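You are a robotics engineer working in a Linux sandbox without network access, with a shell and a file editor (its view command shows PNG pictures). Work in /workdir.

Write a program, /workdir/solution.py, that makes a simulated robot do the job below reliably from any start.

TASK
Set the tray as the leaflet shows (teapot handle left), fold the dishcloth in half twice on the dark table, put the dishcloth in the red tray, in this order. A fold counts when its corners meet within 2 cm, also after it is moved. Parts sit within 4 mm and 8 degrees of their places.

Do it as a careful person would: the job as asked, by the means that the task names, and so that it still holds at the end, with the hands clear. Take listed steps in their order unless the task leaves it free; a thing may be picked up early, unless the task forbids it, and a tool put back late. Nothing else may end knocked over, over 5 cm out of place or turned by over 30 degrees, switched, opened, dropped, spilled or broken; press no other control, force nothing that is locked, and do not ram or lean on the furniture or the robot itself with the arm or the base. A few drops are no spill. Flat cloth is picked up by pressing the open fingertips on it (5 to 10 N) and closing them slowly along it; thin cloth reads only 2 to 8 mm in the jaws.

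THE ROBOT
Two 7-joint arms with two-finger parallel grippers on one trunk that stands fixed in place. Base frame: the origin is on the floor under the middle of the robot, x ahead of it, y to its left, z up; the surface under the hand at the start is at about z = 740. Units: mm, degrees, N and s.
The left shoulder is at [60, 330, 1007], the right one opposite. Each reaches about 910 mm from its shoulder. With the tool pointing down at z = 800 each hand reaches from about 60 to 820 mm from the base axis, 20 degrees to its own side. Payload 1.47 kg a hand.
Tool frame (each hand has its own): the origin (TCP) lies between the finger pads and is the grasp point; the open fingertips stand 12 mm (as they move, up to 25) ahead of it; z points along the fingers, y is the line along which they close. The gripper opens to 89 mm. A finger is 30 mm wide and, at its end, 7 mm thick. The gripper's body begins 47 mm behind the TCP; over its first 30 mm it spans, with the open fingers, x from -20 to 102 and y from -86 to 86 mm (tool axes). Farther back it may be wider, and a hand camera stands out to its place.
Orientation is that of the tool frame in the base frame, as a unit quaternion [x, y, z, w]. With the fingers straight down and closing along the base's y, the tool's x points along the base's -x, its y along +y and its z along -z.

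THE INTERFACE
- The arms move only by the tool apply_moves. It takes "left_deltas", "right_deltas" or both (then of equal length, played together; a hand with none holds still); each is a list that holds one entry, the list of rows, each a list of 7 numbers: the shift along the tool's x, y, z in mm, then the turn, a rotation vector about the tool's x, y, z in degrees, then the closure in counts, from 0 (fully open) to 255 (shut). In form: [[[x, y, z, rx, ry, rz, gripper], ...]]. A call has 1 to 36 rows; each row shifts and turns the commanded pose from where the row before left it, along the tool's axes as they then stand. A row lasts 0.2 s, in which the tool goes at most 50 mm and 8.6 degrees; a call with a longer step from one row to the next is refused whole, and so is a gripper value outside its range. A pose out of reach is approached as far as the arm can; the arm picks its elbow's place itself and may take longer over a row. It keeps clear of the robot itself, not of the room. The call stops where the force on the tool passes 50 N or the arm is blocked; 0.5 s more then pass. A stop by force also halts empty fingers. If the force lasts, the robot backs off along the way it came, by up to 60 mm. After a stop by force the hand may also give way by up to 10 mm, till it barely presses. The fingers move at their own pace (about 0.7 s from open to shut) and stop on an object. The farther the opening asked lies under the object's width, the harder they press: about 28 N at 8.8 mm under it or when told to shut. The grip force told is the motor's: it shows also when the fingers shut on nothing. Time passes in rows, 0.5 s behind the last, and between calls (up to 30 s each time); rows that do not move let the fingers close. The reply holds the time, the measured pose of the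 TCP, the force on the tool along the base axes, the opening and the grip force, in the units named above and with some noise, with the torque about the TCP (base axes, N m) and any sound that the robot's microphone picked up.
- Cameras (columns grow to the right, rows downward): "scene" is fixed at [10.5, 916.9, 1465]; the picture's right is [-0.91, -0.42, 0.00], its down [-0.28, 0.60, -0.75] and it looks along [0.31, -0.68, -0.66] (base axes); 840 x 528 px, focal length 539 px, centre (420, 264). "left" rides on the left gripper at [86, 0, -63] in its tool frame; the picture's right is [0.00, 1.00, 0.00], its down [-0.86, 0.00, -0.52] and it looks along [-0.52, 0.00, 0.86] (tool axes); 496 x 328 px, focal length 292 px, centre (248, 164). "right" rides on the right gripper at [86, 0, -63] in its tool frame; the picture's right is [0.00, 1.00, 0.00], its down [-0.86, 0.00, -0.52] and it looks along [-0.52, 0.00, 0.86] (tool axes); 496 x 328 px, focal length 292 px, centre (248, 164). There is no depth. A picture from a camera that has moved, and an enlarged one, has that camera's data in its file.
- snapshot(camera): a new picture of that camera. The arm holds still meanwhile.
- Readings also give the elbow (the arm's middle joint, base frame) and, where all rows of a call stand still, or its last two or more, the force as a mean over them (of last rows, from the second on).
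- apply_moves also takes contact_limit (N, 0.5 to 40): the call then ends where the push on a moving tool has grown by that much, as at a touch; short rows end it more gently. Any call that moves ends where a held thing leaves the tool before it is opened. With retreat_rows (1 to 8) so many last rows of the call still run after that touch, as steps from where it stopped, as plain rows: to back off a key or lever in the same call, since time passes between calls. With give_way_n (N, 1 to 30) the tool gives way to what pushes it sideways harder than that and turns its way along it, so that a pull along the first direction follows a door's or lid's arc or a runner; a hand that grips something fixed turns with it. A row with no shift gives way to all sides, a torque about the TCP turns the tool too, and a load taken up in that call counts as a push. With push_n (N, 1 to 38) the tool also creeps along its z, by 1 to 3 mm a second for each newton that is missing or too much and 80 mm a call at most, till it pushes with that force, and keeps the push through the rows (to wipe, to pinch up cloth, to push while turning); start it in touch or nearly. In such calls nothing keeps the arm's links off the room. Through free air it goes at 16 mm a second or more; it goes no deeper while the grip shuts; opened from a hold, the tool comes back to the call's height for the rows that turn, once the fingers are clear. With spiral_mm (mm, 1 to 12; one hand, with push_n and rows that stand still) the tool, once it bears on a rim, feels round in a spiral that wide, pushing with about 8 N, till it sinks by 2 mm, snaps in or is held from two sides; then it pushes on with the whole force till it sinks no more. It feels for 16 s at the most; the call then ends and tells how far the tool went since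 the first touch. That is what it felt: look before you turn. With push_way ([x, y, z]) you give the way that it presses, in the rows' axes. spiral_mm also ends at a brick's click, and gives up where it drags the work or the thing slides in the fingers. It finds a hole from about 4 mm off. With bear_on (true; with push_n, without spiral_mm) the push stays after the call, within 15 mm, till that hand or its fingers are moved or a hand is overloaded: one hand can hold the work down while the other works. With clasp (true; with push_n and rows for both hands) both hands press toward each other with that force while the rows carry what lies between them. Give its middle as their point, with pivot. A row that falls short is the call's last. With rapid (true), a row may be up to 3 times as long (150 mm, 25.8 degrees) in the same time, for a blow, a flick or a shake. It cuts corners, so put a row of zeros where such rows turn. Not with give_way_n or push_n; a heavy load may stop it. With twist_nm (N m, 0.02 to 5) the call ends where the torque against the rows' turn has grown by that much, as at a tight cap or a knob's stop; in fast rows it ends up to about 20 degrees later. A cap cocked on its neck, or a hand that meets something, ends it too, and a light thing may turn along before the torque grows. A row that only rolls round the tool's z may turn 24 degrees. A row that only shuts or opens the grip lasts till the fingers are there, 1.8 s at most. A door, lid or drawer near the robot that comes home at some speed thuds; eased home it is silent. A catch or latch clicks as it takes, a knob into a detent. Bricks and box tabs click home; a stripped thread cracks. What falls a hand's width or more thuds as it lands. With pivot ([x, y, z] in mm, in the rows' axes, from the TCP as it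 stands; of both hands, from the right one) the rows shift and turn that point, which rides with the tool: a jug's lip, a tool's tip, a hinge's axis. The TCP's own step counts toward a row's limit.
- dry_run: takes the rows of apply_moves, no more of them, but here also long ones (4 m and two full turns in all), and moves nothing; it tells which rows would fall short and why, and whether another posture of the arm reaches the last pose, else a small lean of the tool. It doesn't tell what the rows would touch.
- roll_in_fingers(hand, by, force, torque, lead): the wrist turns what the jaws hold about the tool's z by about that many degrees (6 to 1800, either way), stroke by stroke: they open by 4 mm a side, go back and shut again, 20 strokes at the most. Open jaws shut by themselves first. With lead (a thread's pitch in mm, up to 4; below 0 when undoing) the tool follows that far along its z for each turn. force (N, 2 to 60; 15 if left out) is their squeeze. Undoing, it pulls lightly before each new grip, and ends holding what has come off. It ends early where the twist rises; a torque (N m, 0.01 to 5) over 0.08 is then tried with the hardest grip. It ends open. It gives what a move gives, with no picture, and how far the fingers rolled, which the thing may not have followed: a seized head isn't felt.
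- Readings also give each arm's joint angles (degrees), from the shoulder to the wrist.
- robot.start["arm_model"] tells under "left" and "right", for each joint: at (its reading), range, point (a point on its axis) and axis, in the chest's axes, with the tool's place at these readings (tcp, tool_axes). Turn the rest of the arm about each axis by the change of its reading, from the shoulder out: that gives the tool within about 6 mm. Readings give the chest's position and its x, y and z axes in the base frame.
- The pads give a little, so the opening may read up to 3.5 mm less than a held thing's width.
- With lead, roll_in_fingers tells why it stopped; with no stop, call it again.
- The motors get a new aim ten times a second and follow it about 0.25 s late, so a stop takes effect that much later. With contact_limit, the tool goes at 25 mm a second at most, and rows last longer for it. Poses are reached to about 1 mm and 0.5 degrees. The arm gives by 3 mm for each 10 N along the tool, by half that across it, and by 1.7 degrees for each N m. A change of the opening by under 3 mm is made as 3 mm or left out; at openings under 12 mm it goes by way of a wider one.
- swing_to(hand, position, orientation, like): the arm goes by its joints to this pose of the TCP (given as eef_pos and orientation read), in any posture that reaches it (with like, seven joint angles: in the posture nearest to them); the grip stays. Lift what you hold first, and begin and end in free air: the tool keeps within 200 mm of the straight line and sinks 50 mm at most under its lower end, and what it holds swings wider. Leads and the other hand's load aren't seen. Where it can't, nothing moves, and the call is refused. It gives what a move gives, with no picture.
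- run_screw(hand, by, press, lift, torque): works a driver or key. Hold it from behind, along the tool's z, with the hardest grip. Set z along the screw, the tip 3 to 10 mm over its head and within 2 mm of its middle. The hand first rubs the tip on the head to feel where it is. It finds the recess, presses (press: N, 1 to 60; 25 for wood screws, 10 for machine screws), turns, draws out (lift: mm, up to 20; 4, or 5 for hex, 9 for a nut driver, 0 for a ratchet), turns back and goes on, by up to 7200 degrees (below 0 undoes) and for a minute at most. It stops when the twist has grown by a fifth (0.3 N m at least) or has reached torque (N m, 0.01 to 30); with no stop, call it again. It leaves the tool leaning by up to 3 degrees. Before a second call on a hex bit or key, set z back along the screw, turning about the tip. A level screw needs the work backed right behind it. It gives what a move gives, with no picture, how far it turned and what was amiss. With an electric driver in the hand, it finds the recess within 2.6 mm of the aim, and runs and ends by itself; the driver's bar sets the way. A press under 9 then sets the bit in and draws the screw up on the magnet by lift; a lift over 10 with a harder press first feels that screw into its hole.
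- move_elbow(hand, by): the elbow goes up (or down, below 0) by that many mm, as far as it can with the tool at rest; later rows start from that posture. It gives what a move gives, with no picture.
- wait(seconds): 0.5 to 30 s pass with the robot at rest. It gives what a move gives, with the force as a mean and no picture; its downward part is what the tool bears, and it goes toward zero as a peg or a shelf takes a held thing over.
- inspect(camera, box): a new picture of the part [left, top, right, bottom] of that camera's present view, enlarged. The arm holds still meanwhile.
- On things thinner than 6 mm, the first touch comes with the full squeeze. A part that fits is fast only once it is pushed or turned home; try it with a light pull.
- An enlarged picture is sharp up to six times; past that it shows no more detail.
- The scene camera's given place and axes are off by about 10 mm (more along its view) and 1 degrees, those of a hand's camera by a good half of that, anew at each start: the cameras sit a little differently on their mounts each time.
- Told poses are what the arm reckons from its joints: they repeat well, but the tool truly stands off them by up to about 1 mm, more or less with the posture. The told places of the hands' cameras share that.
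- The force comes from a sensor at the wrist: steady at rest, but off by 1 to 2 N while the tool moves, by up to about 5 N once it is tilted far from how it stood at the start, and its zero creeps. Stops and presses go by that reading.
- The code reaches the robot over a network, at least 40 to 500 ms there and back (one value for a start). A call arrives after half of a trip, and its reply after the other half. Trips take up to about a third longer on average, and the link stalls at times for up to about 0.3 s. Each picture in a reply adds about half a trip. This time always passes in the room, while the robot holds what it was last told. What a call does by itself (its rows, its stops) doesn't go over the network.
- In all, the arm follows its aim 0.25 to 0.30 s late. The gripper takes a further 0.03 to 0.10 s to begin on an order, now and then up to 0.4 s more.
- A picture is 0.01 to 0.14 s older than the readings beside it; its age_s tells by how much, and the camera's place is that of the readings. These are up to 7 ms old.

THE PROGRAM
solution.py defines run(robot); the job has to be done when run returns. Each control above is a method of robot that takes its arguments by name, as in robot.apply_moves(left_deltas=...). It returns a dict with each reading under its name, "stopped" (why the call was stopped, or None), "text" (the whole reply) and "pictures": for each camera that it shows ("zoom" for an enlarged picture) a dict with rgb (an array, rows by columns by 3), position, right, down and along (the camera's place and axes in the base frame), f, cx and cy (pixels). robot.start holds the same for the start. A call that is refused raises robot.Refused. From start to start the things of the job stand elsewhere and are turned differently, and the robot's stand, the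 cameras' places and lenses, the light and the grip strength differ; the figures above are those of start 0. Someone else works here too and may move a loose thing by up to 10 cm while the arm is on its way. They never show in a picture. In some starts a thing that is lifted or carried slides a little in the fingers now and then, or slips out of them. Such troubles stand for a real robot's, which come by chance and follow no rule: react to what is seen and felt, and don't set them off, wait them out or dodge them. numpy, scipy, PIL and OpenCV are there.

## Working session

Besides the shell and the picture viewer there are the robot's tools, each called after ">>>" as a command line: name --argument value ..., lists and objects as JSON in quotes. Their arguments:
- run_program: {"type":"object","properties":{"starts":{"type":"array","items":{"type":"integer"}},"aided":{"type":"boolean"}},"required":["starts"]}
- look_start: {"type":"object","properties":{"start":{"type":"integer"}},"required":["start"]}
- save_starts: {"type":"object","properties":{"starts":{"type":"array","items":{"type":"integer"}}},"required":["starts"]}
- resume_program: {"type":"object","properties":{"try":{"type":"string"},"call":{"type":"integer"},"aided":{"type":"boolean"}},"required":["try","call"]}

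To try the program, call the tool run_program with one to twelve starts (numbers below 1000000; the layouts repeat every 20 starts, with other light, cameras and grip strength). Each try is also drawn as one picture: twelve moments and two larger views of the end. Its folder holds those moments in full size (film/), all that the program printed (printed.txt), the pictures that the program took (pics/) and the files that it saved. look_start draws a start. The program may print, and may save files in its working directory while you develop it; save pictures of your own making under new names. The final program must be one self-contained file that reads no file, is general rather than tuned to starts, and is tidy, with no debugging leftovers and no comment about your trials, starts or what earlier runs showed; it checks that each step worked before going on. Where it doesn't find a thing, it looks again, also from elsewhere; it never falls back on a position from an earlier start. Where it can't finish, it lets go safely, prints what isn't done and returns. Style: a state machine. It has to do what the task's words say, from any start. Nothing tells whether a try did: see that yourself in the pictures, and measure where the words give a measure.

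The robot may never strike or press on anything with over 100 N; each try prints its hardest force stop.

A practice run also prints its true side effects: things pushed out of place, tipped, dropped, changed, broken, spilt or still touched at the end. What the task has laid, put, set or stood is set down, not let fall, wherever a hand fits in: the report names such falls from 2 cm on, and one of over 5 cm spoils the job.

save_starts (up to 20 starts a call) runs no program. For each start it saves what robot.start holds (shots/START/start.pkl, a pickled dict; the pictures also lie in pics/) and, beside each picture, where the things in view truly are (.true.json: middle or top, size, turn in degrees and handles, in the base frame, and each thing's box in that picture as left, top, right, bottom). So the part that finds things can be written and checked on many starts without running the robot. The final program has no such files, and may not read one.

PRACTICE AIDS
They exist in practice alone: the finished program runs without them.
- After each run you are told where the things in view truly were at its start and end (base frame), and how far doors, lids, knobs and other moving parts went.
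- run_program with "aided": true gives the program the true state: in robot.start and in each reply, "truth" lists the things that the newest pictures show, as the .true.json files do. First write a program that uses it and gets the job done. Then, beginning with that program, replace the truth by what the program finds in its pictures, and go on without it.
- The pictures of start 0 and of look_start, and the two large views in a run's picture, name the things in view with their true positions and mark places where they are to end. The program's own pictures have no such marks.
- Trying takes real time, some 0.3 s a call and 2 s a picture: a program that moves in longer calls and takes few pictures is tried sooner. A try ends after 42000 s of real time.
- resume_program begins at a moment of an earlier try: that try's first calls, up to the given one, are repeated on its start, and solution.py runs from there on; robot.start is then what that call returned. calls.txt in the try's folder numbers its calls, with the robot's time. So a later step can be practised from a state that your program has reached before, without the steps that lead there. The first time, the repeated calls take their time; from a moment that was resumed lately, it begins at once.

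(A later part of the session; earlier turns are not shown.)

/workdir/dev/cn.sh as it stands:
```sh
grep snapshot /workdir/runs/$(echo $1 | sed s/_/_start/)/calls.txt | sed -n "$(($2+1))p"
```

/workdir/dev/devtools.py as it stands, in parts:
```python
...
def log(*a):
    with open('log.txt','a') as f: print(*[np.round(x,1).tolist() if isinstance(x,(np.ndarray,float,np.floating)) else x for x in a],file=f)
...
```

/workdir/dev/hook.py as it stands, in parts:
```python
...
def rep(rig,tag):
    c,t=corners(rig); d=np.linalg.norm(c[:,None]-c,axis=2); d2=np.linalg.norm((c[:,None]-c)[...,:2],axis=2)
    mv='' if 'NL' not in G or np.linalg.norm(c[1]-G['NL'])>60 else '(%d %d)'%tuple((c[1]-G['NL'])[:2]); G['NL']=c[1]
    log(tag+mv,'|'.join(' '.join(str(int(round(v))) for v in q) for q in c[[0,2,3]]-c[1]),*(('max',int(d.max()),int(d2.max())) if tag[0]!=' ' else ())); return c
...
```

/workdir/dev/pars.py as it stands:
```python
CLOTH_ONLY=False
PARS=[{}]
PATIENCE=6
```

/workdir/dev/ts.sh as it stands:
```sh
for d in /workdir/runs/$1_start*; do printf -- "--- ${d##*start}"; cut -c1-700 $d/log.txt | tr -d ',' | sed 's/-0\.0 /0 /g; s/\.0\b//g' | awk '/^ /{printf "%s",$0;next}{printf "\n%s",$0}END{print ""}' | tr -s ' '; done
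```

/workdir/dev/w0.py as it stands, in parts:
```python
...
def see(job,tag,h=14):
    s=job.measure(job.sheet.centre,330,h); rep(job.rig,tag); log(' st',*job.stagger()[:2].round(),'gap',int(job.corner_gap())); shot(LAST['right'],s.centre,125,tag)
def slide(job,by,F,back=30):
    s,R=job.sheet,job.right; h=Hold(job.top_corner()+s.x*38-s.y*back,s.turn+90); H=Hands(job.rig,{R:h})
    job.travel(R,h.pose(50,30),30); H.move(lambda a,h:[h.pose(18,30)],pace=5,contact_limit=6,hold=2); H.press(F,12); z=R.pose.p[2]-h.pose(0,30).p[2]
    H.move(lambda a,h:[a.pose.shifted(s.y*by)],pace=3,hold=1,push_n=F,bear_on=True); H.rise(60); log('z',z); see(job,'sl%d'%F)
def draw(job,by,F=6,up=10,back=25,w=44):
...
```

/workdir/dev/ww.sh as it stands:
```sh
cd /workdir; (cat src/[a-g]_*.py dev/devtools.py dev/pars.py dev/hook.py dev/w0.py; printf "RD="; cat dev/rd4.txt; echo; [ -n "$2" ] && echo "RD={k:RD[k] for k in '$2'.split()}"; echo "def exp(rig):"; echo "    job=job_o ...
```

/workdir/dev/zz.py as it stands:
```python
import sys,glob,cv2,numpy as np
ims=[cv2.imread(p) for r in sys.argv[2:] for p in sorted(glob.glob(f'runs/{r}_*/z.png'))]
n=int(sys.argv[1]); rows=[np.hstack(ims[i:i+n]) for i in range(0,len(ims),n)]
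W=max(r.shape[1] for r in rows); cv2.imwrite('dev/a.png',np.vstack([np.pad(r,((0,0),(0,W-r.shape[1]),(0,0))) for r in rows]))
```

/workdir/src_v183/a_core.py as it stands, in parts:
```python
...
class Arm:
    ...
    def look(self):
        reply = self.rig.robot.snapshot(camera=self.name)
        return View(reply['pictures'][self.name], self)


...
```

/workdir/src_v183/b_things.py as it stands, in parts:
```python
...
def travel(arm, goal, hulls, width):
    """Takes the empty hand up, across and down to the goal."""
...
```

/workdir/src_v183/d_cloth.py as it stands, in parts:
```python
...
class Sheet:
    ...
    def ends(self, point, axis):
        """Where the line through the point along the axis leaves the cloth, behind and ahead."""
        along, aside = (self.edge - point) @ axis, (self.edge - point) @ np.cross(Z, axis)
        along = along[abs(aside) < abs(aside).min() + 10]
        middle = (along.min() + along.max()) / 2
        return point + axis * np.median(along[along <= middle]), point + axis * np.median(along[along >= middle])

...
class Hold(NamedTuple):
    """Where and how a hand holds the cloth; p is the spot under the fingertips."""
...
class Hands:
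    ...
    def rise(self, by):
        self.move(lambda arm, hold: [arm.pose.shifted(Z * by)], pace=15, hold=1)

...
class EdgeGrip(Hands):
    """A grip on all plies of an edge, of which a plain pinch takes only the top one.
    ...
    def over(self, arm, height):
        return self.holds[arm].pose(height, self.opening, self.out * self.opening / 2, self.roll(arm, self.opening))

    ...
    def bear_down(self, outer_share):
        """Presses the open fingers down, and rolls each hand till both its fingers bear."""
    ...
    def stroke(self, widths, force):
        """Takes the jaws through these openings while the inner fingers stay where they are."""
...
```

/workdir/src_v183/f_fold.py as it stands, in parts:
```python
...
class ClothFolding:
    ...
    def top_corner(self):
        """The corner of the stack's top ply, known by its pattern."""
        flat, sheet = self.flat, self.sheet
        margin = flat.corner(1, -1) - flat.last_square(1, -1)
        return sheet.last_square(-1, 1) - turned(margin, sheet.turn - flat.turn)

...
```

>>> resume_program --try "184_start1325" --call 279 --aided true

```text
start 1325: the program ran to its end; ended at 604 s after 38 calls; force stops 0; side effects: none; picture: runs/199_start1325/film.png
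truly, at the start (base frame, mm): clay teapot middle [386.0, 216.0, 772.0], turned -7.0 degrees; tea strainer middle [338.0, 55.0, 758.0], turned 78.0 degrees; teapot lid middle [352.0, -30.0, 756.0], turned 93.0 degrees; green tea caddy middle [577.0, -61.0, 775.0], turned 97.0 degrees; caddy lid middle [438.0, 27.0, 750.0], turned 71.0 degrees; tasting cup middle [504.0, 313.0, 765.0], turned 44.0 degrees; tasting cup middle [345.0, 348.0, 765.0], turned 137.0 degrees; tasting cup middle [607.0, 304.0, 765.0], turned -170.0 degrees; tasting cup middle [635.0, 379.0, 765.0], turned -80.0 degrees; dishcloth middle [478.0, -239.0, 741.0], its own corners [[303.0, -96.0, 741.0], [302.0, -369.0, 741.0], [645.0, -376.0, 741.0], [646.0, -103.0, 742.0]], 100% lying open; dark table top [630.0, -100.0, 740.0], turned -90.0 degrees; towel basket top [500.0, -500.0, 745.0], turned -90.0 degrees; bamboo tea tray middle [585.0, 125.0, 748.0], turned -90.0 degrees
truly, at the end (base frame, mm): clay teapot middle [632.0, 171.0, 780.0], turned 179.0 degrees; tea strainer middle [620.0, 145.0, 796.0], turned 98.0 degrees; teapot lid middle [621.0, 145.0, 823.0], turned 122.0 degrees; green tea caddy middle [625.0, 37.0, 783.0], turned 98.0 degrees; caddy lid middle [626.0, 37.0, 814.0], turned 71.0 degrees; tasting cup middle [533.0, 93.0, 773.0], turned -52.0 degrees; tasting cup middle [533.0, 222.0, 773.0], turned -133.0 degrees; tasting cup middle [533.0, 30.0, 773.0], turned 109.0 degrees; tasting cup middle [533.0, 157.0, 773.0], turned -130.0 degrees; dishcloth middle [394.0, -85.0, 745.0], its own corners [[314.0, -23.0, 743.0], [308.0, -18.0, 749.0], [303.0, -28.0, 747.0], [326.0, -27.0, 741.0]], 29% lying open; dark table top [630.0, -100.0, 740.0], turned -90.0 degrees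; bamboo tea tray middle [585.0, 125.0, 748.0], turned -90.0 degrees
```

>>> resume_program --try "184_start1322" --call 320 --aided true

```text
start 1322: the program ran to its end; ended at 686 s after 38 calls; force stops 0; side effects: none; picture: runs/200_start1322/film.png
truly, at the start (base frame, mm): clay teapot middle [375.0, 211.0, 772.0], turned -2.0 degrees; tea strainer middle [344.0, 62.0, 758.0], turned 84.0 degrees; teapot lid middle [353.0, -33.0, 756.0], turned 116.0 degrees; green tea caddy middle [441.0, 55.0, 775.0], turned 96.0 degrees; caddy lid middle [507.0, -53.0, 750.0], turned 87.0 degrees; tasting cup middle [590.0, 319.0, 765.0], turned 133.0 degrees; tasting cup middle [591.0, 432.0, 765.0], turned -9.0 degrees; tasting cup middle [502.0, 367.0, 765.0], turned 27.0 degrees; tasting cup middle [339.0, 375.0, 765.0], turned -117.0 degrees; dishcloth middle [491.0, -248.0, 741.0], its own corners [[317.0, -104.0, 741.0], [314.0, -377.0, 741.0], [657.0, -386.0, 741.0], [660.0, -112.0, 742.0]], 100% lying open; dark table top [630.0, -100.0, 740.0], turned -90.0 degrees; towel basket top [500.0, -500.0, 745.0], turned -90.0 degrees; bamboo tea tray middle [585.0, 125.0, 748.0], turned -90.0 degrees; red tray middle [500.0, -500.0, 755.0], turned -90.0 degrees; tea tray leaflet middle [826.0, 163.0, 873.0], turned -94.0 degrees
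truly, at the end (base frame, mm): clay teapot middle [632.0, 172.0, 780.0], turned 180.0 degrees; teapot lid middle [621.0, 144.0, 823.0], turned -179.0 degrees; green tea caddy middle [626.0, 38.0, 783.0], turned 96.0 degrees; caddy lid middle [627.0, 38.0, 814.0], turned 138.0 degrees; tasting cup middle [534.0, 29.0, 773.0], turned 102.0 degrees; tasting cup middle [533.0, 158.0, 773.0], turned -69.0 degrees; tasting cup middle [533.0, 93.0, 773.0], turned -73.0 degrees; tasting cup middle [532.0, 221.0, 773.0], turned -37.0 degrees; dishcloth middle [408.0, -93.0, 745.0], its own corners [[323.0, -33.0, 743.0], [326.0, -22.0, 749.0], [330.0, -29.0, 749.0], [333.0, -36.0, 741.0]], 26% lying open; dark table top [630.0, -100.0, 740.0], turned -90.0 degrees; towel basket top [500.0, -500.0, 745.0], turned -90.0 degrees; bamboo tea tray middle [585.0, 125.0, 748.0], turned -90.0 degrees
```

>>> resume_program --try "183_start262" --call 264 --aided true

```text
start 262: the program ran to its end; ended at 643 s after 38 calls; force stops 0; side effects: none; picture: runs/201_start262/film.png
truly, at the start (base frame, mm): clay teapot middle [375.0, 211.0, 772.0], turned -2.0 degrees; tea strainer middle [344.0, 62.0, 758.0], turned 84.0 degrees; teapot lid middle [353.0, -33.0, 756.0], turned 116.0 degrees; green tea caddy middle [441.0, 55.0, 775.0], turned 96.0 degrees; caddy lid middle [507.0, -53.0, 750.0], turned 87.0 degrees; tasting cup middle [590.0, 319.0, 765.0], turned 133.0 degrees; tasting cup middle [591.0, 432.0, 765.0], turned -9.0 degrees; tasting cup middle [502.0, 367.0, 765.0], turned 27.0 degrees; tasting cup middle [339.0, 375.0, 765.0], turned -117.0 degrees; dishcloth middle [491.0, -248.0, 741.0], its own corners [[317.0, -104.0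, 741.0], [314.0, -377.0, 741.0], [657.0, -386.0, 741.0], [660.0, -112.0, 742.0]], 100% lying open; dark table top [630.0, -100.0, 740.0], turned -90.0 degrees; towel basket top [500.0, -500.0, 745.0], turned -90.0 degrees; bamboo tea tray middle [585.0, 125.0, 748.0], turned -90.0 degrees; tea tray leaflet middle [826.0, 163.0, 873.0], turned -94.0 degrees; red tray middle [500.0, -500.0, 755.0], turned -90.0 degrees
truly, at the end (base frame, mm): clay teapot middle [632.0, 171.0, 780.0], turned 179.0 degrees; teapot lid middle [620.0, 145.0, 823.0], turned -174.0 degrees; green tea caddy middle [626.0, 37.0, 783.0], turned 77.0 degrees; caddy lid middle [626.0, 37.0, 814.0], turned 138.0 degrees; tasting cup middle [533.0, 29.0, 773.0], turned 102.0 degrees; tasting cup middle [532.0, 157.0, 773.0], turned -70.0 degrees; tasting cup middle [533.0, 94.0, 773.0], turned -73.0 degrees; tasting cup middle [533.0, 220.0, 773.0], turned -37.0 degrees; dishcloth middle [405.0, -74.0, 745.0], its own corners [[341.0, 7.0, 743.0], [340.0, -5.0, 744.0], [338.0, -6.0, 747.0], [350.0, 0.0, 741.0]], 28% lying open; dark table top [630.0, -100.0, 740.0], turned -90.0 degrees; bamboo tea tray middle [585.0, 125.0, 748.0], turned -90.0 degrees
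```

```bash
cd /workdir && for r in 196 197 198 199 200 201; do sh dev/ts.sh $r; done
```

```text
--- 1325
s 4 7 8|2 -8 8|11 -3 -1 max 15 15 st 0 17 gap 18
5 30 8 w 0 dr(0 1) 5 8 8|5 -7 8|12 -3 -1 st -1 19 gap 19
5 30 -8 w 0 dr(0 1) 4 7 8|2 -11 10|12 -3 -1 st 2 21 gap 21
5 30 8 w 1.2 dr(2 1) 4 7 8|1 -10 8|11 -4 -1 st 1 20 gap 21
5 30 -8 w 0 dr(4 2) 4 7 8|1 -11 9|11 -4 -1 st 2 20 gap 21
5 26 8 w 0 dr(2 1) 3 7 8|1 -9 8|11 -4 -1 st 1 20 gap 21
5 26 -8 w 0 dr(1 2) 3 6 8|0 -13 14|11 -5 -1 st 2 20 gap 20
--- 1322
s 3 8 6|9 -9 3|11 -2 -2 max 18 18 st -5 19 gap 20
5 30 8 w 8.8 dr(1 7) 3 9 8|7 -6 8|11 -3 -2 st -5 19 gap 20
5 30 -8 w 8.3 dr(-7 5) 2 10 6|17 -5 3|11 -3 -2 st -6 51 gap 51
5 30 8 w 0 dr(-2 -1) 1 11 6|7 -6 9|11 -2 -2 st -6 21 gap 22
5 30 -8 w 0 dr(2 1) 1 11 6|2 -8 3|11 -2 -2 st -3 24 gap 25
5 26 8 w 0 dr(1 2) 0 10 6|3 -9 3|10 -3 -2 st -4 22 gap 23
5 26 -8 w 8 dr(-2 -3) -2 9 8|2 -12 7|10 -3 -2 st -3 24 gap 25
--- 262
s -3 -11 2|-2 -20 9|10 -7 -2 max 22 20 st 2 17 gap 18
5 30 8 w 2.1 dr(-4 3) -3 -10 4|5 -10 7|9 -6 -1 st 0 12 gap 13
5 30 -8 w 2.1 dr(-8 2) -2 -11 3|12 -11 5|10 -7 -1 st -3 11 gap 12
5 30 8 w 2.1 dr(0 2) -4 -6 6|8 -4 5|9 -7 -1 st -6 7 gap 11
5 30 -8 w 2.1 dr(-2 0) -3 -4 15|2 -8 15|9 -7 -1 st -2 9 gap 11
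5 26 8 w 2.1 dr(-4 3) -7 -4 2|3 0 4|8 -9 -2 st -7 0 gap 19
5 26 -8 w 2.1 dr(-4 1) -7 -2 2|3 -2 3|8 -8 -2 st -2 6 gap 20
--- 1325
s 4 7 8|2 -8 8|11 -3 -1 max 15 15 st 0 17 gap 18
4 90 24 kd(-2 17) 1 10 7|0 -2 7|11 -4 -1 st 1 16 gap 17
4 90 -24 kd(-3 -15) -1 6 5|0 -9 5|12 -3 -2 st 0 19 gap 20
2 90 24 kd(0 1) -6 5 7|-11 -5 4|12 -4 -2 st 3 9 gap 11
2 90 -24 kd(0 0) -6 5 6|-11 -5 4|12 -4 -2 st 2 9 gap 11
--- 1322
s 3 8 6|9 -9 3|11 -2 -2 max 18 18 st -5 20 gap 21
4 90 24 kd(4 20) 7 13 6|7 -5 6|10 -4 -2 st -2 19 gap 19
4 90 -24 kd(-3 -21) 6 11 8|6 -5 4|10 -3 -2 st -3 20 gap 21
2 90 24 kd(0 1) 3 11 6|7 4 6|10 -3 -2 st -7 9 gap 12
2 90 -24 kd(0 0) 3 11 6|7 4 6|10 -3 -2 st -7 9 gap 12
--- 262
s -3 -11 2|-2 -20 9|10 -7 -2 max 22 20 st 3 17 gap 18
4 90 24 kd(7 18) -5 -11 2|-5 -14 3|9 -8 -2 st 5 11 gap 13
4 90 -24 kd(-10 -17) -1 -13 2|-6 -17 3|10 -7 -2 st 6 17 gap 18
2 90 24 kd(2 4) -1 -11 1|-3 -9 3|10 -7 -2 st 3 9 gap 11
2 90 -24 kd(1 0) -1 -12 1|-3 -13 4|9 -7 -2 st 3 13 gap 14
```

```bash
cd /workdir && sed -i "s/log('z',z); see(job,'sl%d'%F)/log('z',round(z,1),'F',F,'free',R.reading('force')[2]); see(job,' sl',9)/" dev/w0.py && sh dev/ww.sh "see(job,'s',9); [slide(job,14,F) for F in (1,1.5,2,3)]" "183_262 184_1300 184_1322 184_1325 184_1328 183_245 184_1312"
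```

```text
(no output)
```

>>> resume_program --try "184_start1325" --call 279 --aided true

```text
start 1325: the program ran to its end; ended at 606 s after 38 calls; force stops 0; side effects: none; picture: runs/202_start1325/film.png
truly, at the start (base frame, mm): clay teapot middle [386.0, 216.0, 772.0], turned -7.0 degrees; tea strainer middle [338.0, 55.0, 758.0], turned 78.0 degrees; teapot lid middle [352.0, -30.0, 756.0], turned 93.0 degrees; green tea caddy middle [577.0, -61.0, 775.0], turned 97.0 degrees; caddy lid middle [438.0, 27.0, 750.0], turned 71.0 degrees; tasting cup middle [504.0, 313.0, 765.0], turned 44.0 degrees; tasting cup middle [345.0, 348.0, 765.0], turned 137.0 degrees; tasting cup middle [607.0, 304.0, 765.0], turned -170.0 degrees; tasting cup middle [635.0, 379.0, 765.0], turned -80.0 degrees; dishcloth middle [478.0, -239.0, 741.0], its own corners [[303.0, -96.0, 741.0], [302.0, -369.0, 741.0], [645.0, -376.0, 741.0], [646.0, -103.0, 742.0]], 100% lying open; dark table top [630.0, -100.0, 740.0], turned -90.0 degrees; towel basket top [500.0, -500.0, 745.0], turned -90.0 degrees; bamboo tea tray middle [585.0, 125.0, 748.0], turned -90.0 degrees
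truly, at the end (base frame, mm): clay teapot middle [632.0, 171.0, 780.0], turned 179.0 degrees; tea strainer middle [620.0, 145.0, 796.0], turned 98.0 degrees; teapot lid middle [621.0, 145.0, 823.0], turned 122.0 degrees; green tea caddy middle [625.0, 37.0, 783.0], turned 98.0 degrees; caddy lid middle [626.0, 37.0, 814.0], turned 71.0 degrees; tasting cup middle [533.0, 93.0, 773.0], turned -52.0 degrees; tasting cup middle [533.0, 222.0, 773.0], turned -133.0 degrees; tasting cup middle [533.0, 30.0, 773.0], turned 109.0 degrees; tasting cup middle [533.0, 157.0, 773.0], turned -130.0 degrees; dishcloth middle [401.0, -70.0, 745.0], its own corners [[320.0, -2.0, 742.0], [325.0, 5.0, 751.0], [320.0, -8.0, 749.0], [331.0, -5.0, 741.0]], 28% lying open; dark table top [630.0, -100.0, 740.0], turned -90.0 degrees; towel basket top [500.0, -500.0, 745.0], turned -90.0 degrees; bamboo tea tray middle [585.0, 125.0, 748.0], turned -90.0 degrees
```

>>> resume_program --try "184_start1322" --call 320 --aided true

```text
start 1322: the program ran to its end; ended at 685 s after 38 calls; force stops 0; side effects: none; picture: runs/203_start1322/film.png
truly, at the start (base frame, mm): clay teapot middle [375.0, 211.0, 772.0], turned -2.0 degrees; tea strainer middle [344.0, 62.0, 758.0], turned 84.0 degrees; teapot lid middle [353.0, -33.0, 756.0], turned 116.0 degrees; green tea caddy middle [441.0, 55.0, 775.0], turned 96.0 degrees; caddy lid middle [507.0, -53.0, 750.0], turned 87.0 degrees; tasting cup middle [590.0, 319.0, 765.0], turned 133.0 degrees; tasting cup middle [591.0, 432.0, 765.0], turned -9.0 degrees; tasting cup middle [502.0, 367.0, 765.0], turned 27.0 degrees; tasting cup middle [339.0, 375.0, 765.0], turned -117.0 degrees; dishcloth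 middle [491.0, -248.0, 741.0], its own corners [[317.0, -104.0, 741.0], [314.0, -377.0, 741.0], [657.0, -386.0, 741.0], [660.0, -112.0, 742.0]], 100% lying open; dark table top [630.0, -100.0, 740.0], turned -90.0 degrees; towel basket top [500.0, -500.0, 745.0], turned -90.0 degrees; bamboo tea tray middle [585.0, 125.0, 748.0], turned -90.0 degrees; red tray middle [500.0, -500.0, 755.0], turned -90.0 degrees; tea tray leaflet middle [826.0, 163.0, 873.0], turned -94.0 degrees
truly, at the end (base frame, mm): clay teapot middle [632.0, 172.0, 780.0], turned 180.0 degrees; teapot lid middle [621.0, 144.0, 823.0], turned -179.0 degrees; green tea caddy middle [626.0, 38.0, 783.0], turned 96.0 degrees; caddy lid middle [627.0, 38.0, 814.0], turned 138.0 degrees; tasting cup middle [534.0, 29.0, 773.0], turned 102.0 degrees; tasting cup middle [533.0, 158.0, 773.0], turned -69.0 degrees; tasting cup middle [533.0, 93.0, 773.0], turned -73.0 degrees; tasting cup middle [532.0, 221.0, 773.0], turned -37.0 degrees; dishcloth middle [405.0, -84.0, 745.0], its own corners [[323.0, -17.0, 743.0], [325.0, -9.0, 750.0], [329.0, -24.0, 748.0], [333.0, -19.0, 741.0]], 29% lying open; dark table top [630.0, -100.0, 740.0], turned -90.0 degrees; towel basket top [500.0, -500.0, 745.0], turned -90.0 degrees; bamboo tea tray middle [585.0, 125.0, 748.0], turned -90.0 degrees
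```

>>> resume_program --try "183_start262" --call 264 --aided true

```text
start 262: the program ran to its end; ended at 645 s after 38 calls; force stops 0; side effects: none; picture: runs/204_start262/film.png
truly, at the start (base frame, mm): clay teapot middle [375.0, 211.0, 772.0], turned -2.0 degrees; tea strainer middle [344.0, 62.0, 758.0], turned 84.0 degrees; teapot lid middle [353.0, -33.0, 756.0], turned 116.0 degrees; green tea caddy middle [441.0, 55.0, 775.0], turned 96.0 degrees; caddy lid middle [507.0, -53.0, 750.0], turned 87.0 degrees; tasting cup middle [590.0, 319.0, 765.0], turned 133.0 degrees; tasting cup middle [591.0, 432.0, 765.0], turned -9.0 degrees; tasting cup middle [502.0, 367.0, 765.0], turned 27.0 degrees; tasting cup middle [339.0, 375.0, 765.0], turned -117.0 degrees; dishcloth middle [491.0, -248.0, 741.0], its own corners [[317.0, -104.0, 741.0], [314.0, -377.0, 741.0], [657.0, -386.0, 741.0], [660.0, -112.0, 742.0]], 100% lying open; dark table top [630.0, -100.0, 740.0], turned -90.0 degrees; towel basket top [500.0, -500.0, 745.0], turned -90.0 degrees; bamboo tea tray middle [585.0, 125.0, 748.0], turned -90.0 degrees; tea tray leaflet middle [826.0, 163.0, 873.0], turned -94.0 degrees; red tray middle [500.0, -500.0, 755.0], turned -90.0 degrees
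truly, at the end (base frame, mm): clay teapot middle [632.0, 171.0, 780.0], turned 179.0 degrees; teapot lid middle [620.0, 145.0, 823.0], turned -174.0 degrees; green tea caddy middle [626.0, 37.0, 783.0], turned 77.0 degrees; caddy lid middle [626.0, 37.0, 814.0], turned 138.0 degrees; tasting cup middle [533.0, 29.0, 773.0], turned 102.0 degrees; tasting cup middle [532.0, 157.0, 773.0], turned -70.0 degrees; tasting cup middle [533.0, 94.0, 773.0], turned -73.0 degrees; tasting cup middle [533.0, 220.0, 773.0], turned -37.0 degrees; dishcloth middle [409.0, -64.0, 745.0], its own corners [[353.0, 26.0, 742.0], [349.0, 15.0, 746.0], [351.0, 16.0, 748.0], [362.0, 18.0, 741.0]], 28% lying open; dark table top [630.0, -100.0, 740.0], turned -90.0 degrees; bamboo tea tray middle [585.0, 125.0, 748.0], turned -90.0 degrees
```

```bash
cd /workdir && for r in 202 203 204; do sh dev/ts.sh $r; done; sh dev/cn.sh 183_245 92; sh dev/cn.sh 184_1312 110
```

```text
--- 1325
s 4 7 8|2 -8 8|11 -3 -1 max 15 15 st 0 17 gap 18
z 13.6 F 1 free 0.1 sl(0 0) 4 7 8|3 -6 7|11 -3 -1 st 1 16 gap 17
z 12 F 1.5 free 0.1 sl(0 1) 4 7 9|0 -7 6|11 -4 -1 st 1 15 gap 16
z 8.9 F 2 free -0.1 sl(0 10) 5 7 9|0 -6 7|11 -3 -1 st 2 16 gap 16
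z 5.1 F 3 free -0.2 sl(1 13) 5 7 9|0 -6 7|11 -3 -1 st 3 15 gap 16
--- 1322
s 3 8 6|9 -9 3|11 -2 -2 max 18 18 st -5 19 gap 20
z 15.4 F 1 free 0.1 sl(0 0) 3 8 6|9 -9 3|11 -2 -2 st -5 20 gap 21
z 12.9 F 1.5 free 0.4 sl(0 0) 3 8 6|9 -9 3|11 -2 -2 st -5 18 gap 20
z 10.1 F 2 free 0.2 sl(0 3) 2 8 7|7 -8 4|11 -2 -2 st -5 17 gap 19
z 5.9 F 3 free 0.2 sl(1 13) 2 8 7|6 -7 5|10 -2 -2 st -5 18 gap 19
--- 262
s -3 -11 2|-2 -20 9|10 -7 -2 max 22 20 st 2 17 gap 18
z 15 F 1 free 0.3 sl(0 0) -3 -10 2|-2 -16 8|10 -6 -2 st 3 14 gap 15
z 14.6 F 1.5 free 0.1 sl(0 0) -3 -9 1|-1 -11 7|10 -6 -2 st 2 10 gap 12
z 13.5 F 2 free -0.2 sl(5 10) -3 -10 3|-1 -11 8|10 -7 -1 st 2 9 gap 11
z 8.6 F 3 free 0.1 sl(7 14) -4 -11 4|-2 -10 6|9 -8 -1 st 2 8 gap 10
302 646.9 s snapshot
369 709.3 s snapshot
```

```bash
cd /workdir && for v in v92 v101 v132 v145 v164 v175; do echo $v; grep -h -A7 "def take_middle" src_$v/*.py | grep -v "^ *def\|sheet = self\|yaw = \|self.hands\|sheet.ends(sheet.centre"; done; grep -l "^PAR" runs/*/log.txt | sed 's/runs\///; s/_.*//' | uniq -c | tr -s ' \n' ' '
```

```text
v92
        """Pinches both ends of the middle line."""
        right, left = (sheet.middle(end + sheet.y * inward, sheet.x)
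v101
        """Pinches both ends of the middle line."""
        right, left = (sheet.middle(end + sheet.y * inward, sheet.x) - sheet.x * 2
v132
        """Pinches both ends of the middle line."""
        right, left = (sheet.middle(end + sheet.y * inward, sheet.x) - sheet.x * 2
v145
        """Pinches both ends of the middle line."""
        right = sheet.middle(right + sheet.y * 22, sheet.x) - sheet.x
        left = sheet.middle(left - sheet.y * 22, sheet.x) + sheet.x * 1.5
v164
        """Pinches both ends of the middle line."""
        right = sheet.middle(right + sheet.y * 22, sheet.x) - sheet.x
        left = sheet.middle(left - sheet.y * 22, sheet.x) - sheet.x / 2
v175
        """Pinches both ends of the middle line."""
        right = sheet.middle(right + sheet.y * 22, sheet.x) - sheet.x
        left = sheet.middle(left - sheet.y * 22, sheet.x) - sheet.x / 2
 6 009 6 010 6 011 1 021 12 023 6 024 6 025 6 026 6 027 6 028 6 030 6 031 6 032 6 036 6 039 12 040 12 041 7 046 9 047 8 048 5 049 4 052 1 053 1 054 6 055 2 059 8 089 
```

```bash
cd /workdir && cat >> dev/w0.py <<'E'
def shear(job,by,F=10,share=.7,W=36,inn=28,on=6):
    s,R=job.sheet,job.right; e=s.ends(job.top_corner()+s.x*inn,s.y)[1]
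    g=EdgeGrip(job.rig,{R:Hold(e-s.y*(W+on),s.turn+180)},s.y,W,1); g.FORCE=F
    job.travel(R,g.over(R,60),W); g.bear_down(share); d=g.drop[R]; rep(job.rig,' b'); g.stroke(np.linspace(W,W-by,3)[1:],F); R.look('sheared'); g.rise(60)
    log(F,share,by,'drop',round(d,1)); see(job,' sh',9)
E
sh dev/ww.sh "see(job,'s',9); shear(job,8); shear(job,6,F=6,inn=88)" "183_262 184_1300 184_1322 184_1325 184_1328 183_245 184_1312"
```

```text
(no output)
```

>>> resume_program --try "184_start1325" --call 279 --aided true

```text
start 1325: the program ran to its end; ended at 581 s after 36 calls; force stops 0; side effects: none; picture: runs/205_start1325/film.png
truly, at the start (base frame, mm): clay teapot middle [386.0, 216.0, 772.0], turned -7.0 degrees; tea strainer middle [338.0, 55.0, 758.0], turned 78.0 degrees; teapot lid middle [352.0, -30.0, 756.0], turned 93.0 degrees; green tea caddy middle [577.0, -61.0, 775.0], turned 97.0 degrees; caddy lid middle [438.0, 27.0, 750.0], turned 71.0 degrees; tasting cup middle [504.0, 313.0, 765.0], turned 44.0 degrees; tasting cup middle [345.0, 348.0, 765.0], turned 137.0 degrees; tasting cup middle [607.0, 304.0, 765.0], turned -170.0 degrees; tasting cup middle [635.0, 379.0, 765.0], turned -80.0 degrees; dishcloth middle [478.0, -239.0, 741.0], its own corners [[303.0, -96.0, 741.0], [302.0, -369.0, 741.0], [645.0, -376.0, 741.0], [646.0, -103.0, 742.0]], 100% lying open; dark table top [630.0, -100.0, 740.0], turned -90.0 degrees; towel basket top [500.0, -500.0, 745.0], turned -90.0 degrees; bamboo tea tray middle [585.0, 125.0, 748.0], turned -90.0 degrees
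truly, at the end (base frame, mm): clay teapot middle [632.0, 171.0, 780.0], turned 179.0 degrees; tea strainer middle [620.0, 145.0, 796.0], turned 98.0 degrees; teapot lid middle [621.0, 145.0, 823.0], turned 122.0 degrees; green tea caddy middle [625.0, 37.0, 783.0], turned 98.0 degrees; caddy lid middle [626.0, 37.0, 814.0], turned 71.0 degrees; tasting cup middle [533.0, 93.0, 773.0], turned -52.0 degrees; tasting cup middle [533.0, 222.0, 773.0], turned -133.0 degrees; tasting cup middle [533.0, 30.0, 773.0], turned 109.0 degrees; tasting cup middle [533.0, 157.0, 773.0], turned -130.0 degrees; dishcloth middle [404.0, -88.0, 745.0], its own corners [[320.0, -21.0, 743.0], [323.0, -16.0, 747.0], [320.0, -32.0, 751.0], [332.0, -25.0, 741.0]], 28% lying open; dark table top [630.0, -100.0, 740.0], turned -90.0 degrees; towel basket top [500.0, -500.0, 745.0], turned -90.0 degrees; bamboo tea tray middle [585.0, 125.0, 748.0], turned -90.0 degrees
```

>>> resume_program --try "184_start1322" --call 320 --aided true

```text
start 1322: the program ran to its end; ended at 656 s after 34 calls; force stops 0; side effects: none; picture: runs/206_start1322/film.png
truly, at the start (base frame, mm): clay teapot middle [375.0, 211.0, 772.0], turned -2.0 degrees; tea strainer middle [344.0, 62.0, 758.0], turned 84.0 degrees; teapot lid middle [353.0, -33.0, 756.0], turned 116.0 degrees; green tea caddy middle [441.0, 55.0, 775.0], turned 96.0 degrees; caddy lid middle [507.0, -53.0, 750.0], turned 87.0 degrees; tasting cup middle [590.0, 319.0, 765.0], turned 133.0 degrees; tasting cup middle [591.0, 432.0, 765.0], turned -9.0 degrees; tasting cup middle [502.0, 367.0, 765.0], turned 27.0 degrees; tasting cup middle [339.0, 375.0, 765.0], turned -117.0 degrees; dishcloth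 middle [491.0, -248.0, 741.0], its own corners [[317.0, -104.0, 741.0], [314.0, -377.0, 741.0], [657.0, -386.0, 741.0], [660.0, -112.0, 742.0]], 100% lying open; dark table top [630.0, -100.0, 740.0], turned -90.0 degrees; towel basket top [500.0, -500.0, 745.0], turned -90.0 degrees; bamboo tea tray middle [585.0, 125.0, 748.0], turned -90.0 degrees; red tray middle [500.0, -500.0, 755.0], turned -90.0 degrees; tea tray leaflet middle [826.0, 163.0, 873.0], turned -94.0 degrees
truly, at the end (base frame, mm): clay teapot middle [632.0, 172.0, 780.0], turned 180.0 degrees; teapot lid middle [621.0, 144.0, 823.0], turned -179.0 degrees; green tea caddy middle [626.0, 38.0, 783.0], turned 96.0 degrees; caddy lid middle [627.0, 38.0, 814.0], turned 138.0 degrees; tasting cup middle [534.0, 29.0, 773.0], turned 102.0 degrees; tasting cup middle [533.0, 158.0, 773.0], turned -69.0 degrees; tasting cup middle [533.0, 93.0, 773.0], turned -73.0 degrees; tasting cup middle [532.0, 221.0, 773.0], turned -37.0 degrees; dishcloth middle [405.0, -96.0, 745.0], its own corners [[322.0, -30.0, 743.0], [324.0, -24.0, 745.0], [328.0, -41.0, 748.0], [333.0, -33.0, 741.0]], 28% lying open; dark table top [630.0, -100.0, 740.0], turned -90.0 degrees; towel basket top [500.0, -500.0, 745.0], turned -90.0 degrees; bamboo tea tray middle [585.0, 125.0, 748.0], turned -90.0 degrees
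```

>>> resume_program --try "183_start262" --call 264 --aided true

```text
start 262: the program ran to its end; ended at 606 s after 34 calls; force stops 0; side effects: none; picture: runs/207_start262/film.png
truly, at the start (base frame, mm): clay teapot middle [375.0, 211.0, 772.0], turned -2.0 degrees; tea strainer middle [344.0, 62.0, 758.0], turned 84.0 degrees; teapot lid middle [353.0, -33.0, 756.0], turned 116.0 degrees; green tea caddy middle [441.0, 55.0, 775.0], turned 96.0 degrees; caddy lid middle [507.0, -53.0, 750.0], turned 87.0 degrees; tasting cup middle [590.0, 319.0, 765.0], turned 133.0 degrees; tasting cup middle [591.0, 432.0, 765.0], turned -9.0 degrees; tasting cup middle [502.0, 367.0, 765.0], turned 27.0 degrees; tasting cup middle [339.0, 375.0, 765.0], turned -117.0 degrees; dishcloth middle [491.0, -248.0, 741.0], its own corners [[317.0, -104.0, 741.0], [314.0, -377.0, 741.0], [657.0, -386.0, 741.0], [660.0, -112.0, 742.0]], 100% lying open; dark table top [630.0, -100.0, 740.0], turned -90.0 degrees; towel basket top [500.0, -500.0, 745.0], turned -90.0 degrees; bamboo tea tray middle [585.0, 125.0, 748.0], turned -90.0 degrees; tea tray leaflet middle [826.0, 163.0, 873.0], turned -94.0 degrees; red tray middle [500.0, -500.0, 755.0], turned -90.0 degrees
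truly, at the end (base frame, mm): clay teapot middle [632.0, 171.0, 780.0], turned 179.0 degrees; teapot lid middle [620.0, 145.0, 823.0], turned -174.0 degrees; green tea caddy middle [626.0, 37.0, 783.0], turned 77.0 degrees; caddy lid middle [626.0, 37.0, 814.0], turned 138.0 degrees; tasting cup middle [533.0, 29.0, 773.0], turned 102.0 degrees; tasting cup middle [532.0, 157.0, 773.0], turned -70.0 degrees; tasting cup middle [533.0, 94.0, 773.0], turned -73.0 degrees; tasting cup middle [533.0, 220.0, 773.0], turned -37.0 degrees; dishcloth middle [410.0, -78.0, 745.0], its own corners [[342.0, 5.0, 743.0], [338.0, -8.0, 746.0], [335.0, -17.0, 749.0], [352.0, -2.0, 741.0]], 28% lying open; dark table top [630.0, -100.0, 740.0], turned -90.0 degrees; bamboo tea tray middle [585.0, 125.0, 748.0], turned -90.0 degrees
```

```bash
cd /workdir && for r in 205 206 207; do sh dev/ts.sh $r; done; python3 dev/zz.py 2 205 206 207
```

```text
--- 1325
s 4 7 8|2 -8 8|11 -3 -1 max 15 15 st 0 17 gap 18 b(1 1) 6 7 1|3 -8 4|11 -3 -3
10 0.7 8 drop 4 sh(-1 1) 3 6 4|1 -10 8|12 -3 -2 st 0 16 gap 16 b(1 1) 3 6 3|0 -10 7|12 -3 -2
6 0.7 6 drop 3.7 sh(0 2) 3 5 4|0 -11 8|12 -4 -2 st 0 16 gap 16
--- 1322
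s 3 8 6|9 -9 3|11 -2 -2 max 18 18 st -5 20 gap 21 b(0 -1) 3 9 2|8 -9 4|11 -2 -3
10 0.7 8 drop 3.6 sh(0 3) 2 6 2|6 -11 6|10 -3 -2 st -4 18 gap 19 b(0 0) 2 7 2|6 -11 7|11 -3 -2
6 0.7 6 drop 1.9 sh(0 1) 2 6 2|6 -11 5|11 -3 -2 st -2 18 gap 19
--- 262
s -3 -11 2|-2 -20 9|10 -7 -2 max 22 20 st 2 17 gap 18 b(0 0) -5 -13 3|-6 -24 9|9 -7 -2
10 0.7 8 drop 3 sh(1 2) -5 -13 3|-8 -21 7|9 -7 -2 st 6 17 gap 19 b(0 0) -4 -13 3|-6 -21 6|10 -7 -2
6 0.7 6 drop 2.3 sh(0 1) -4 -13 3|-7 -22 6|10 -7 -2 st 7 18 gap 19
```

```bash
cd /workdir && sh dev/ww.sh "ClothFolding.top_is_short=lambda s,by=None: by is None and 16<s.stagger()@s.sheet.y<38; go(job.check_stack)" "183_262 184_1300 184_1322 184_1325 184_1328 183_245 184_1312"
```

```text
(no output)
```

>>> resume_program --try "184_start1325" --call 279 --aided true

```text
start 1325: the program ran to its end; ended at 597 s after 33 calls; force stops 0; side effects: none; picture: runs/208_start1325/film.png
truly, at the start (base frame, mm): clay teapot middle [386.0, 216.0, 772.0], turned -7.0 degrees; tea strainer middle [338.0, 55.0, 758.0], turned 78.0 degrees; teapot lid middle [352.0, -30.0, 756.0], turned 93.0 degrees; green tea caddy middle [577.0, -61.0, 775.0], turned 97.0 degrees; caddy lid middle [438.0, 27.0, 750.0], turned 71.0 degrees; tasting cup middle [504.0, 313.0, 765.0], turned 44.0 degrees; tasting cup middle [345.0, 348.0, 765.0], turned 137.0 degrees; tasting cup middle [607.0, 304.0, 765.0], turned -170.0 degrees; tasting cup middle [635.0, 379.0, 765.0], turned -80.0 degrees; dishcloth middle [478.0, -239.0, 741.0], its own corners [[303.0, -96.0, 741.0], [302.0, -369.0, 741.0], [645.0, -376.0, 741.0], [646.0, -103.0, 742.0]], 100% lying open; dark table top [630.0, -100.0, 740.0], turned -90.0 degrees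; towel basket top [500.0, -500.0, 745.0], turned -90.0 degrees; bamboo tea tray middle [585.0, 125.0, 748.0], turned -90.0 degrees
truly, at the end (base frame, mm): clay teapot middle [632.0, 171.0, 780.0], turned 179.0 degrees; tea strainer middle [620.0, 145.0, 796.0], turned 98.0 degrees; teapot lid middle [621.0, 145.0, 823.0], turned 122.0 degrees; green tea caddy middle [625.0, 37.0, 783.0], turned 98.0 degrees; caddy lid middle [626.0, 37.0, 814.0], turned 71.0 degrees; tasting cup middle [533.0, 93.0, 773.0], turned -52.0 degrees; tasting cup middle [533.0, 222.0, 773.0], turned -133.0 degrees; tasting cup middle [533.0, 30.0, 773.0], turned 109.0 degrees; tasting cup middle [533.0, 157.0, 773.0], turned -130.0 degrees; dishcloth middle [504.0, -496.0, 749.0], its own corners [[418.0, -428.0, 748.0], [430.0, -428.0, 755.0], [428.0, -440.0, 755.0], [427.0, -433.0, 746.0]], 27% lying open; dark table top [630.0, -100.0, 740.0], turned -90.0 degrees; towel basket top [500.0, -500.0, 745.0], turned -90.0 degrees; red tray middle [500.0, -500.0, 755.0], turned -90.0 degrees; bamboo tea tray middle [585.0, 125.0, 748.0], turned -90.0 degrees
```

>>> resume_program --try "184_start1322" --call 320 --aided true

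```text
start 1322: the program ran to its end; ended at 676 s after 33 calls; force stops 0; side effects: none; picture: runs/209_start1322/film.png
truly, at the start (base frame, mm): clay teapot middle [375.0, 211.0, 772.0], turned -2.0 degrees; tea strainer middle [344.0, 62.0, 758.0], turned 84.0 degrees; teapot lid middle [353.0, -33.0, 756.0], turned 116.0 degrees; green tea caddy middle [441.0, 55.0, 775.0], turned 96.0 degrees; caddy lid middle [507.0, -53.0, 750.0], turned 87.0 degrees; tasting cup middle [590.0, 319.0, 765.0], turned 133.0 degrees; tasting cup middle [591.0, 432.0, 765.0], turned -9.0 degrees; tasting cup middle [502.0, 367.0, 765.0], turned 27.0 degrees; tasting cup middle [339.0, 375.0, 765.0], turned -117.0 degrees; dishcloth middle [491.0, -248.0, 741.0], its own corners [[317.0, -104.0, 741.0], [314.0, -377.0, 741.0], [657.0, -386.0, 741.0], [660.0, -112.0, 742.0]], 100% lying open; dark table top [630.0, -100.0, 740.0], turned -90.0 degrees; towel basket top [500.0, -500.0, 745.0], turned -90.0 degrees; bamboo tea tray middle [585.0, 125.0, 748.0], turned -90.0 degrees; red tray middle [500.0, -500.0, 755.0], turned -90.0 degrees; tea tray leaflet middle [826.0, 163.0, 873.0], turned -94.0 degrees
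truly, at the end (base frame, mm): clay teapot middle [632.0, 172.0, 780.0], turned 180.0 degrees; teapot lid middle [621.0, 144.0, 823.0], turned -179.0 degrees; green tea caddy middle [626.0, 38.0, 783.0], turned 96.0 degrees; caddy lid middle [627.0, 38.0, 814.0], turned 138.0 degrees; tasting cup middle [534.0, 29.0, 773.0], turned 102.0 degrees; tasting cup middle [533.0, 158.0, 773.0], turned -69.0 degrees; tasting cup middle [533.0, 93.0, 773.0], turned -73.0 degrees; tasting cup middle [532.0, 221.0, 773.0], turned -37.0 degrees; dishcloth middle [500.0, -502.0, 750.0], its own corners [[413.0, -437.0, 748.0], [419.0, -434.0, 752.0], [423.0, -448.0, 751.0], [423.0, -440.0, 746.0]], 28% lying open; dark table top [630.0, -100.0, 740.0], turned -90.0 degrees; towel basket top [500.0, -500.0, 745.0], turned -90.0 degrees; red tray middle [500.0, -500.0, 755.0], turned -90.0 degrees; bamboo tea tray middle [585.0, 125.0, 748.0], turned -90.0 degrees
```

>>> resume_program --try "183_start262" --call 264 --aided true

```text
start 262: the program ran to its end; ended at 659 s after 45 calls; force stops 0; side effects: none; picture: runs/210_start262/film.png
truly, at the start (base frame, mm): clay teapot middle [375.0, 211.0, 772.0], turned -2.0 degrees; tea strainer middle [344.0, 62.0, 758.0], turned 84.0 degrees; teapot lid middle [353.0, -33.0, 756.0], turned 116.0 degrees; green tea caddy middle [441.0, 55.0, 775.0], turned 96.0 degrees; caddy lid middle [507.0, -53.0, 750.0], turned 87.0 degrees; tasting cup middle [590.0, 319.0, 765.0], turned 133.0 degrees; tasting cup middle [591.0, 432.0, 765.0], turned -9.0 degrees; tasting cup middle [502.0, 367.0, 765.0], turned 27.0 degrees; tasting cup middle [339.0, 375.0, 765.0], turned -117.0 degrees; dishcloth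 middle [491.0, -248.0, 741.0], its own corners [[317.0, -104.0, 741.0], [314.0, -377.0, 741.0], [657.0, -386.0, 741.0], [660.0, -112.0, 742.0]], 100% lying open; dark table top [630.0, -100.0, 740.0], turned -90.0 degrees; towel basket top [500.0, -500.0, 745.0], turned -90.0 degrees; bamboo tea tray middle [585.0, 125.0, 748.0], turned -90.0 degrees; tea tray leaflet middle [826.0, 163.0, 873.0], turned -94.0 degrees; red tray middle [500.0, -500.0, 755.0], turned -90.0 degrees
truly, at the end (base frame, mm): clay teapot middle [632.0, 171.0, 780.0], turned 179.0 degrees; teapot lid middle [620.0, 145.0, 823.0], turned -174.0 degrees; green tea caddy middle [626.0, 37.0, 783.0], turned 77.0 degrees; caddy lid middle [626.0, 37.0, 814.0], turned 138.0 degrees; tasting cup middle [533.0, 29.0, 773.0], turned 102.0 degrees; tasting cup middle [532.0, 157.0, 773.0], turned -70.0 degrees; tasting cup middle [533.0, 94.0, 773.0], turned -73.0 degrees; tasting cup middle [533.0, 220.0, 773.0], turned -37.0 degrees; dishcloth middle [506.0, -503.0, 751.0], its own corners [[432.0, -423.0, 748.0], [440.0, -436.0, 749.0], [435.0, -439.0, 750.0], [441.0, -427.0, 746.0]], 27% lying open; dark table top [630.0, -100.0, 740.0], turned -90.0 degrees; towel basket top [500.0, -500.0, 745.0], turned -90.0 degrees; red tray middle [500.0, -500.0, 755.0], turned -90.0 degrees; bamboo tea tray middle [585.0, 125.0, 748.0], turned -90.0 degrees
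```

>>> resume_program --try "184_start1300" --call 269 --aided true

```text
start 1300: the program ran to its end; ended at 527 s after 32 calls; force stops 0; side effects: none; picture: runs/211_start1300/film.png
truly, at the start (base frame, mm): clay teapot middle [306.0, 307.0, 772.0], turned 4.0 degrees; tea strainer middle [249.0, 138.0, 758.0], turned 90.0 degrees; teapot lid middle [247.0, 55.0, 756.0], turned 78.0 degrees; green tea caddy middle [328.0, 167.0, 775.0], turned 87.0 degrees; caddy lid middle [338.0, 66.0, 750.0], turned 70.0 degrees; tasting cup middle [541.0, 436.0, 765.0], turned 134.0 degrees; tasting cup middle [256.0, 472.0, 765.0], turned -59.0 degrees; tasting cup middle [371.0, 447.0, 765.0], turned 74.0 degrees; tasting cup middle [432.0, 537.0, 765.0], turned -119.0 degrees; dishcloth middle [378.0, -134.0, 741.0], its own corners [[205.0, 13.0, 741.0], [200.0, -261.0, 741.0], [543.0, -273.0, 741.0], [548.0, 1.0, 742.0]], 100% lying open; dark table top [530.0, 0.0, 740.0], turned -90.0 degrees; towel basket top [400.0, -400.0, 745.0], turned -90.0 degrees; bamboo tea tray middle [485.0, 225.0, 748.0], turned -90.0 degrees; tea tray leaflet middle [755.0, 148.0, 873.0], turned -90.0 degrees
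truly, at the end (base frame, mm): clay teapot middle [532.0, 271.0, 780.0], turned 178.0 degrees; teapot lid middle [518.0, 245.0, 823.0], turned 138.0 degrees; green tea caddy middle [526.0, 137.0, 783.0], turned 77.0 degrees; caddy lid middle [526.0, 137.0, 814.0], turned 81.0 degrees; tasting cup middle [433.0, 194.0, 773.0], turned 14.0 degrees; tasting cup middle [434.0, 130.0, 773.0], turned 24.0 degrees; tasting cup middle [433.0, 320.0, 773.0], turned -60.0 degrees; dishcloth middle [402.0, -403.0, 749.0], its own corners [[317.0, -334.0, 748.0], [320.0, -338.0, 756.0], [323.0, -350.0, 755.0], [325.0, -339.0, 746.0]], 28% lying open; dark table top [530.0, 0.0, 740.0], turned -90.0 degrees; towel basket top [400.0, -400.0, 745.0], turned -90.0 degrees; red tray middle [400.0, -400.0, 755.0], turned -90.0 degrees; bamboo tea tray middle [485.0, 225.0, 748.0], turned -90.0 degrees; tea tray leaflet middle [755.0, 148.0, 873.0], turned -90.0 degrees
```

>>> resume_program --try "183_start245" --call 277 --aided true

```text
start 245: the program ran to its end; ended at 658 s after 33 calls; force stops 0; side effects: none; picture: runs/212_start245/film.png
truly, at the start (base frame, mm): clay teapot middle [386.0, 216.0, 772.0], turned -7.0 degrees; tea strainer middle [338.0, 55.0, 758.0], turned 78.0 degrees; teapot lid middle [352.0, -30.0, 756.0], turned 93.0 degrees; green tea caddy middle [577.0, -61.0, 775.0], turned 97.0 degrees; caddy lid middle [438.0, 27.0, 750.0], turned 71.0 degrees; tasting cup middle [504.0, 313.0, 765.0], turned 44.0 degrees; tasting cup middle [345.0, 348.0, 765.0], turned 137.0 degrees; tasting cup middle [607.0, 304.0, 765.0], turned -170.0 degrees; tasting cup middle [635.0, 379.0, 765.0], turned -80.0 degrees; dishcloth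 middle [478.0, -239.0, 741.0], its own corners [[303.0, -96.0, 741.0], [302.0, -369.0, 741.0], [645.0, -376.0, 741.0], [646.0, -103.0, 742.0]], 100% lying open; dark table top [630.0, -100.0, 740.0], turned -90.0 degrees; towel basket top [500.0, -500.0, 745.0], turned -90.0 degrees; bamboo tea tray middle [585.0, 125.0, 748.0], turned -90.0 degrees; red tray middle [500.0, -500.0, 755.0], turned -90.0 degrees
truly, at the end (base frame, mm): clay teapot middle [632.0, 172.0, 780.0], turned 179.0 degrees; tea strainer middle [619.0, 145.0, 796.0], turned 99.0 degrees; teapot lid middle [619.0, 145.0, 823.0], turned 122.0 degrees; green tea caddy middle [625.0, 36.0, 783.0], turned 97.0 degrees; caddy lid middle [625.0, 36.0, 814.0], turned 71.0 degrees; tasting cup middle [532.0, 93.0, 773.0], turned -56.0 degrees; tasting cup middle [534.0, 221.0, 773.0], turned -133.0 degrees; tasting cup middle [533.0, 29.0, 773.0], turned 110.0 degrees; tasting cup middle [532.0, 157.0, 773.0], turned -130.0 degrees; dishcloth middle [503.0, -502.0, 749.0], its own corners [[420.0, -431.0, 748.0], [422.0, -437.0, 755.0], [421.0, -449.0, 755.0], [429.0, -436.0, 746.0]], 27% lying open; dark table top [630.0, -100.0, 740.0], turned -90.0 degrees; towel basket top [500.0, -500.0, 745.0], turned -90.0 degrees; red tray middle [500.0, -500.0, 755.0], turned -90.0 degrees; bamboo tea tray middle [585.0, 125.0, 748.0], turned -90.0 degrees
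```

```bash
cd /workdir && for r in 208 209 210 211 212; do sh dev/ts.sh $r; done
```

```text
--- 1325
STACK 4 7 8|2 -8 8|11 -3 -1 max 15 15 sz 173 143 st 0 17 gap 18 bw 2.8 laid 9 1 9|7 -13 8|10 -4 -2
_TRAY(5 1) 12 0 7|10 -12 7|9 -5 -2 max 17 15 sz 174 139 st -9 14 gap 17
--- 1322
STACK 3 8 6|9 -9 3|11 -2 -2 max 18 18 sz 176 147 st -5 19 gap 20 bw 3.2 laid 10 2 10|12 -11 6|10 -3 -2
_TRAY(0 0) 6 3 4|10 -11 3|10 -3 -2 max 15 14 sz 172 141 st -3 15 gap 16
--- 262
STACK -3 -11 2|-2 -20 9|10 -7 -2 max 22 20 sz 175 144 st 3 17 gap 18 THIN 2.1
TROUBLE take_stack the fingers did not get all plies of the folded dishcloth 581 pic 4 44.1 34 [175.3 143.8]
STACK(0 2) 4 -10 3|1 -20 5|10 -6 -2 max 20 20 sz 173 141 st -1 18 gap 18 bw 3.1 laid 7 -10 2|2 -17 4|8 -4 -2
_TRAY(-1 -2) 8 -13 1|3 -16 2|9 -4 -2 max 16 16 sz 174 136 st -1 13 gap 14
--- 1300
STACK 2 -3 8|7 -14 5|10 -4 -2 max 16 15 sz 176 141 st -5 16 gap 18 bw 3.2 laid 3 -5 8|6 -16 8|8 -5 -2
_TRAY(1 0) 3 -4 8|6 -16 7|8 -5 -2 max 18 17 sz 173 139 st -5 15 gap 16
--- 245
STACK -5 -4 6|-6 -16 8|10 -4 -2 max 22 20 sz 180 143 st -1 16 gap 16 bw 3.1 laid 0 -5 7|-2 -18 9|10 -5 -2
_TRAY(3 0) 2 -6 7|1 -18 7|9 -5 -2 max 19 18 sz 173 142 st -1 19 gap 19
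```

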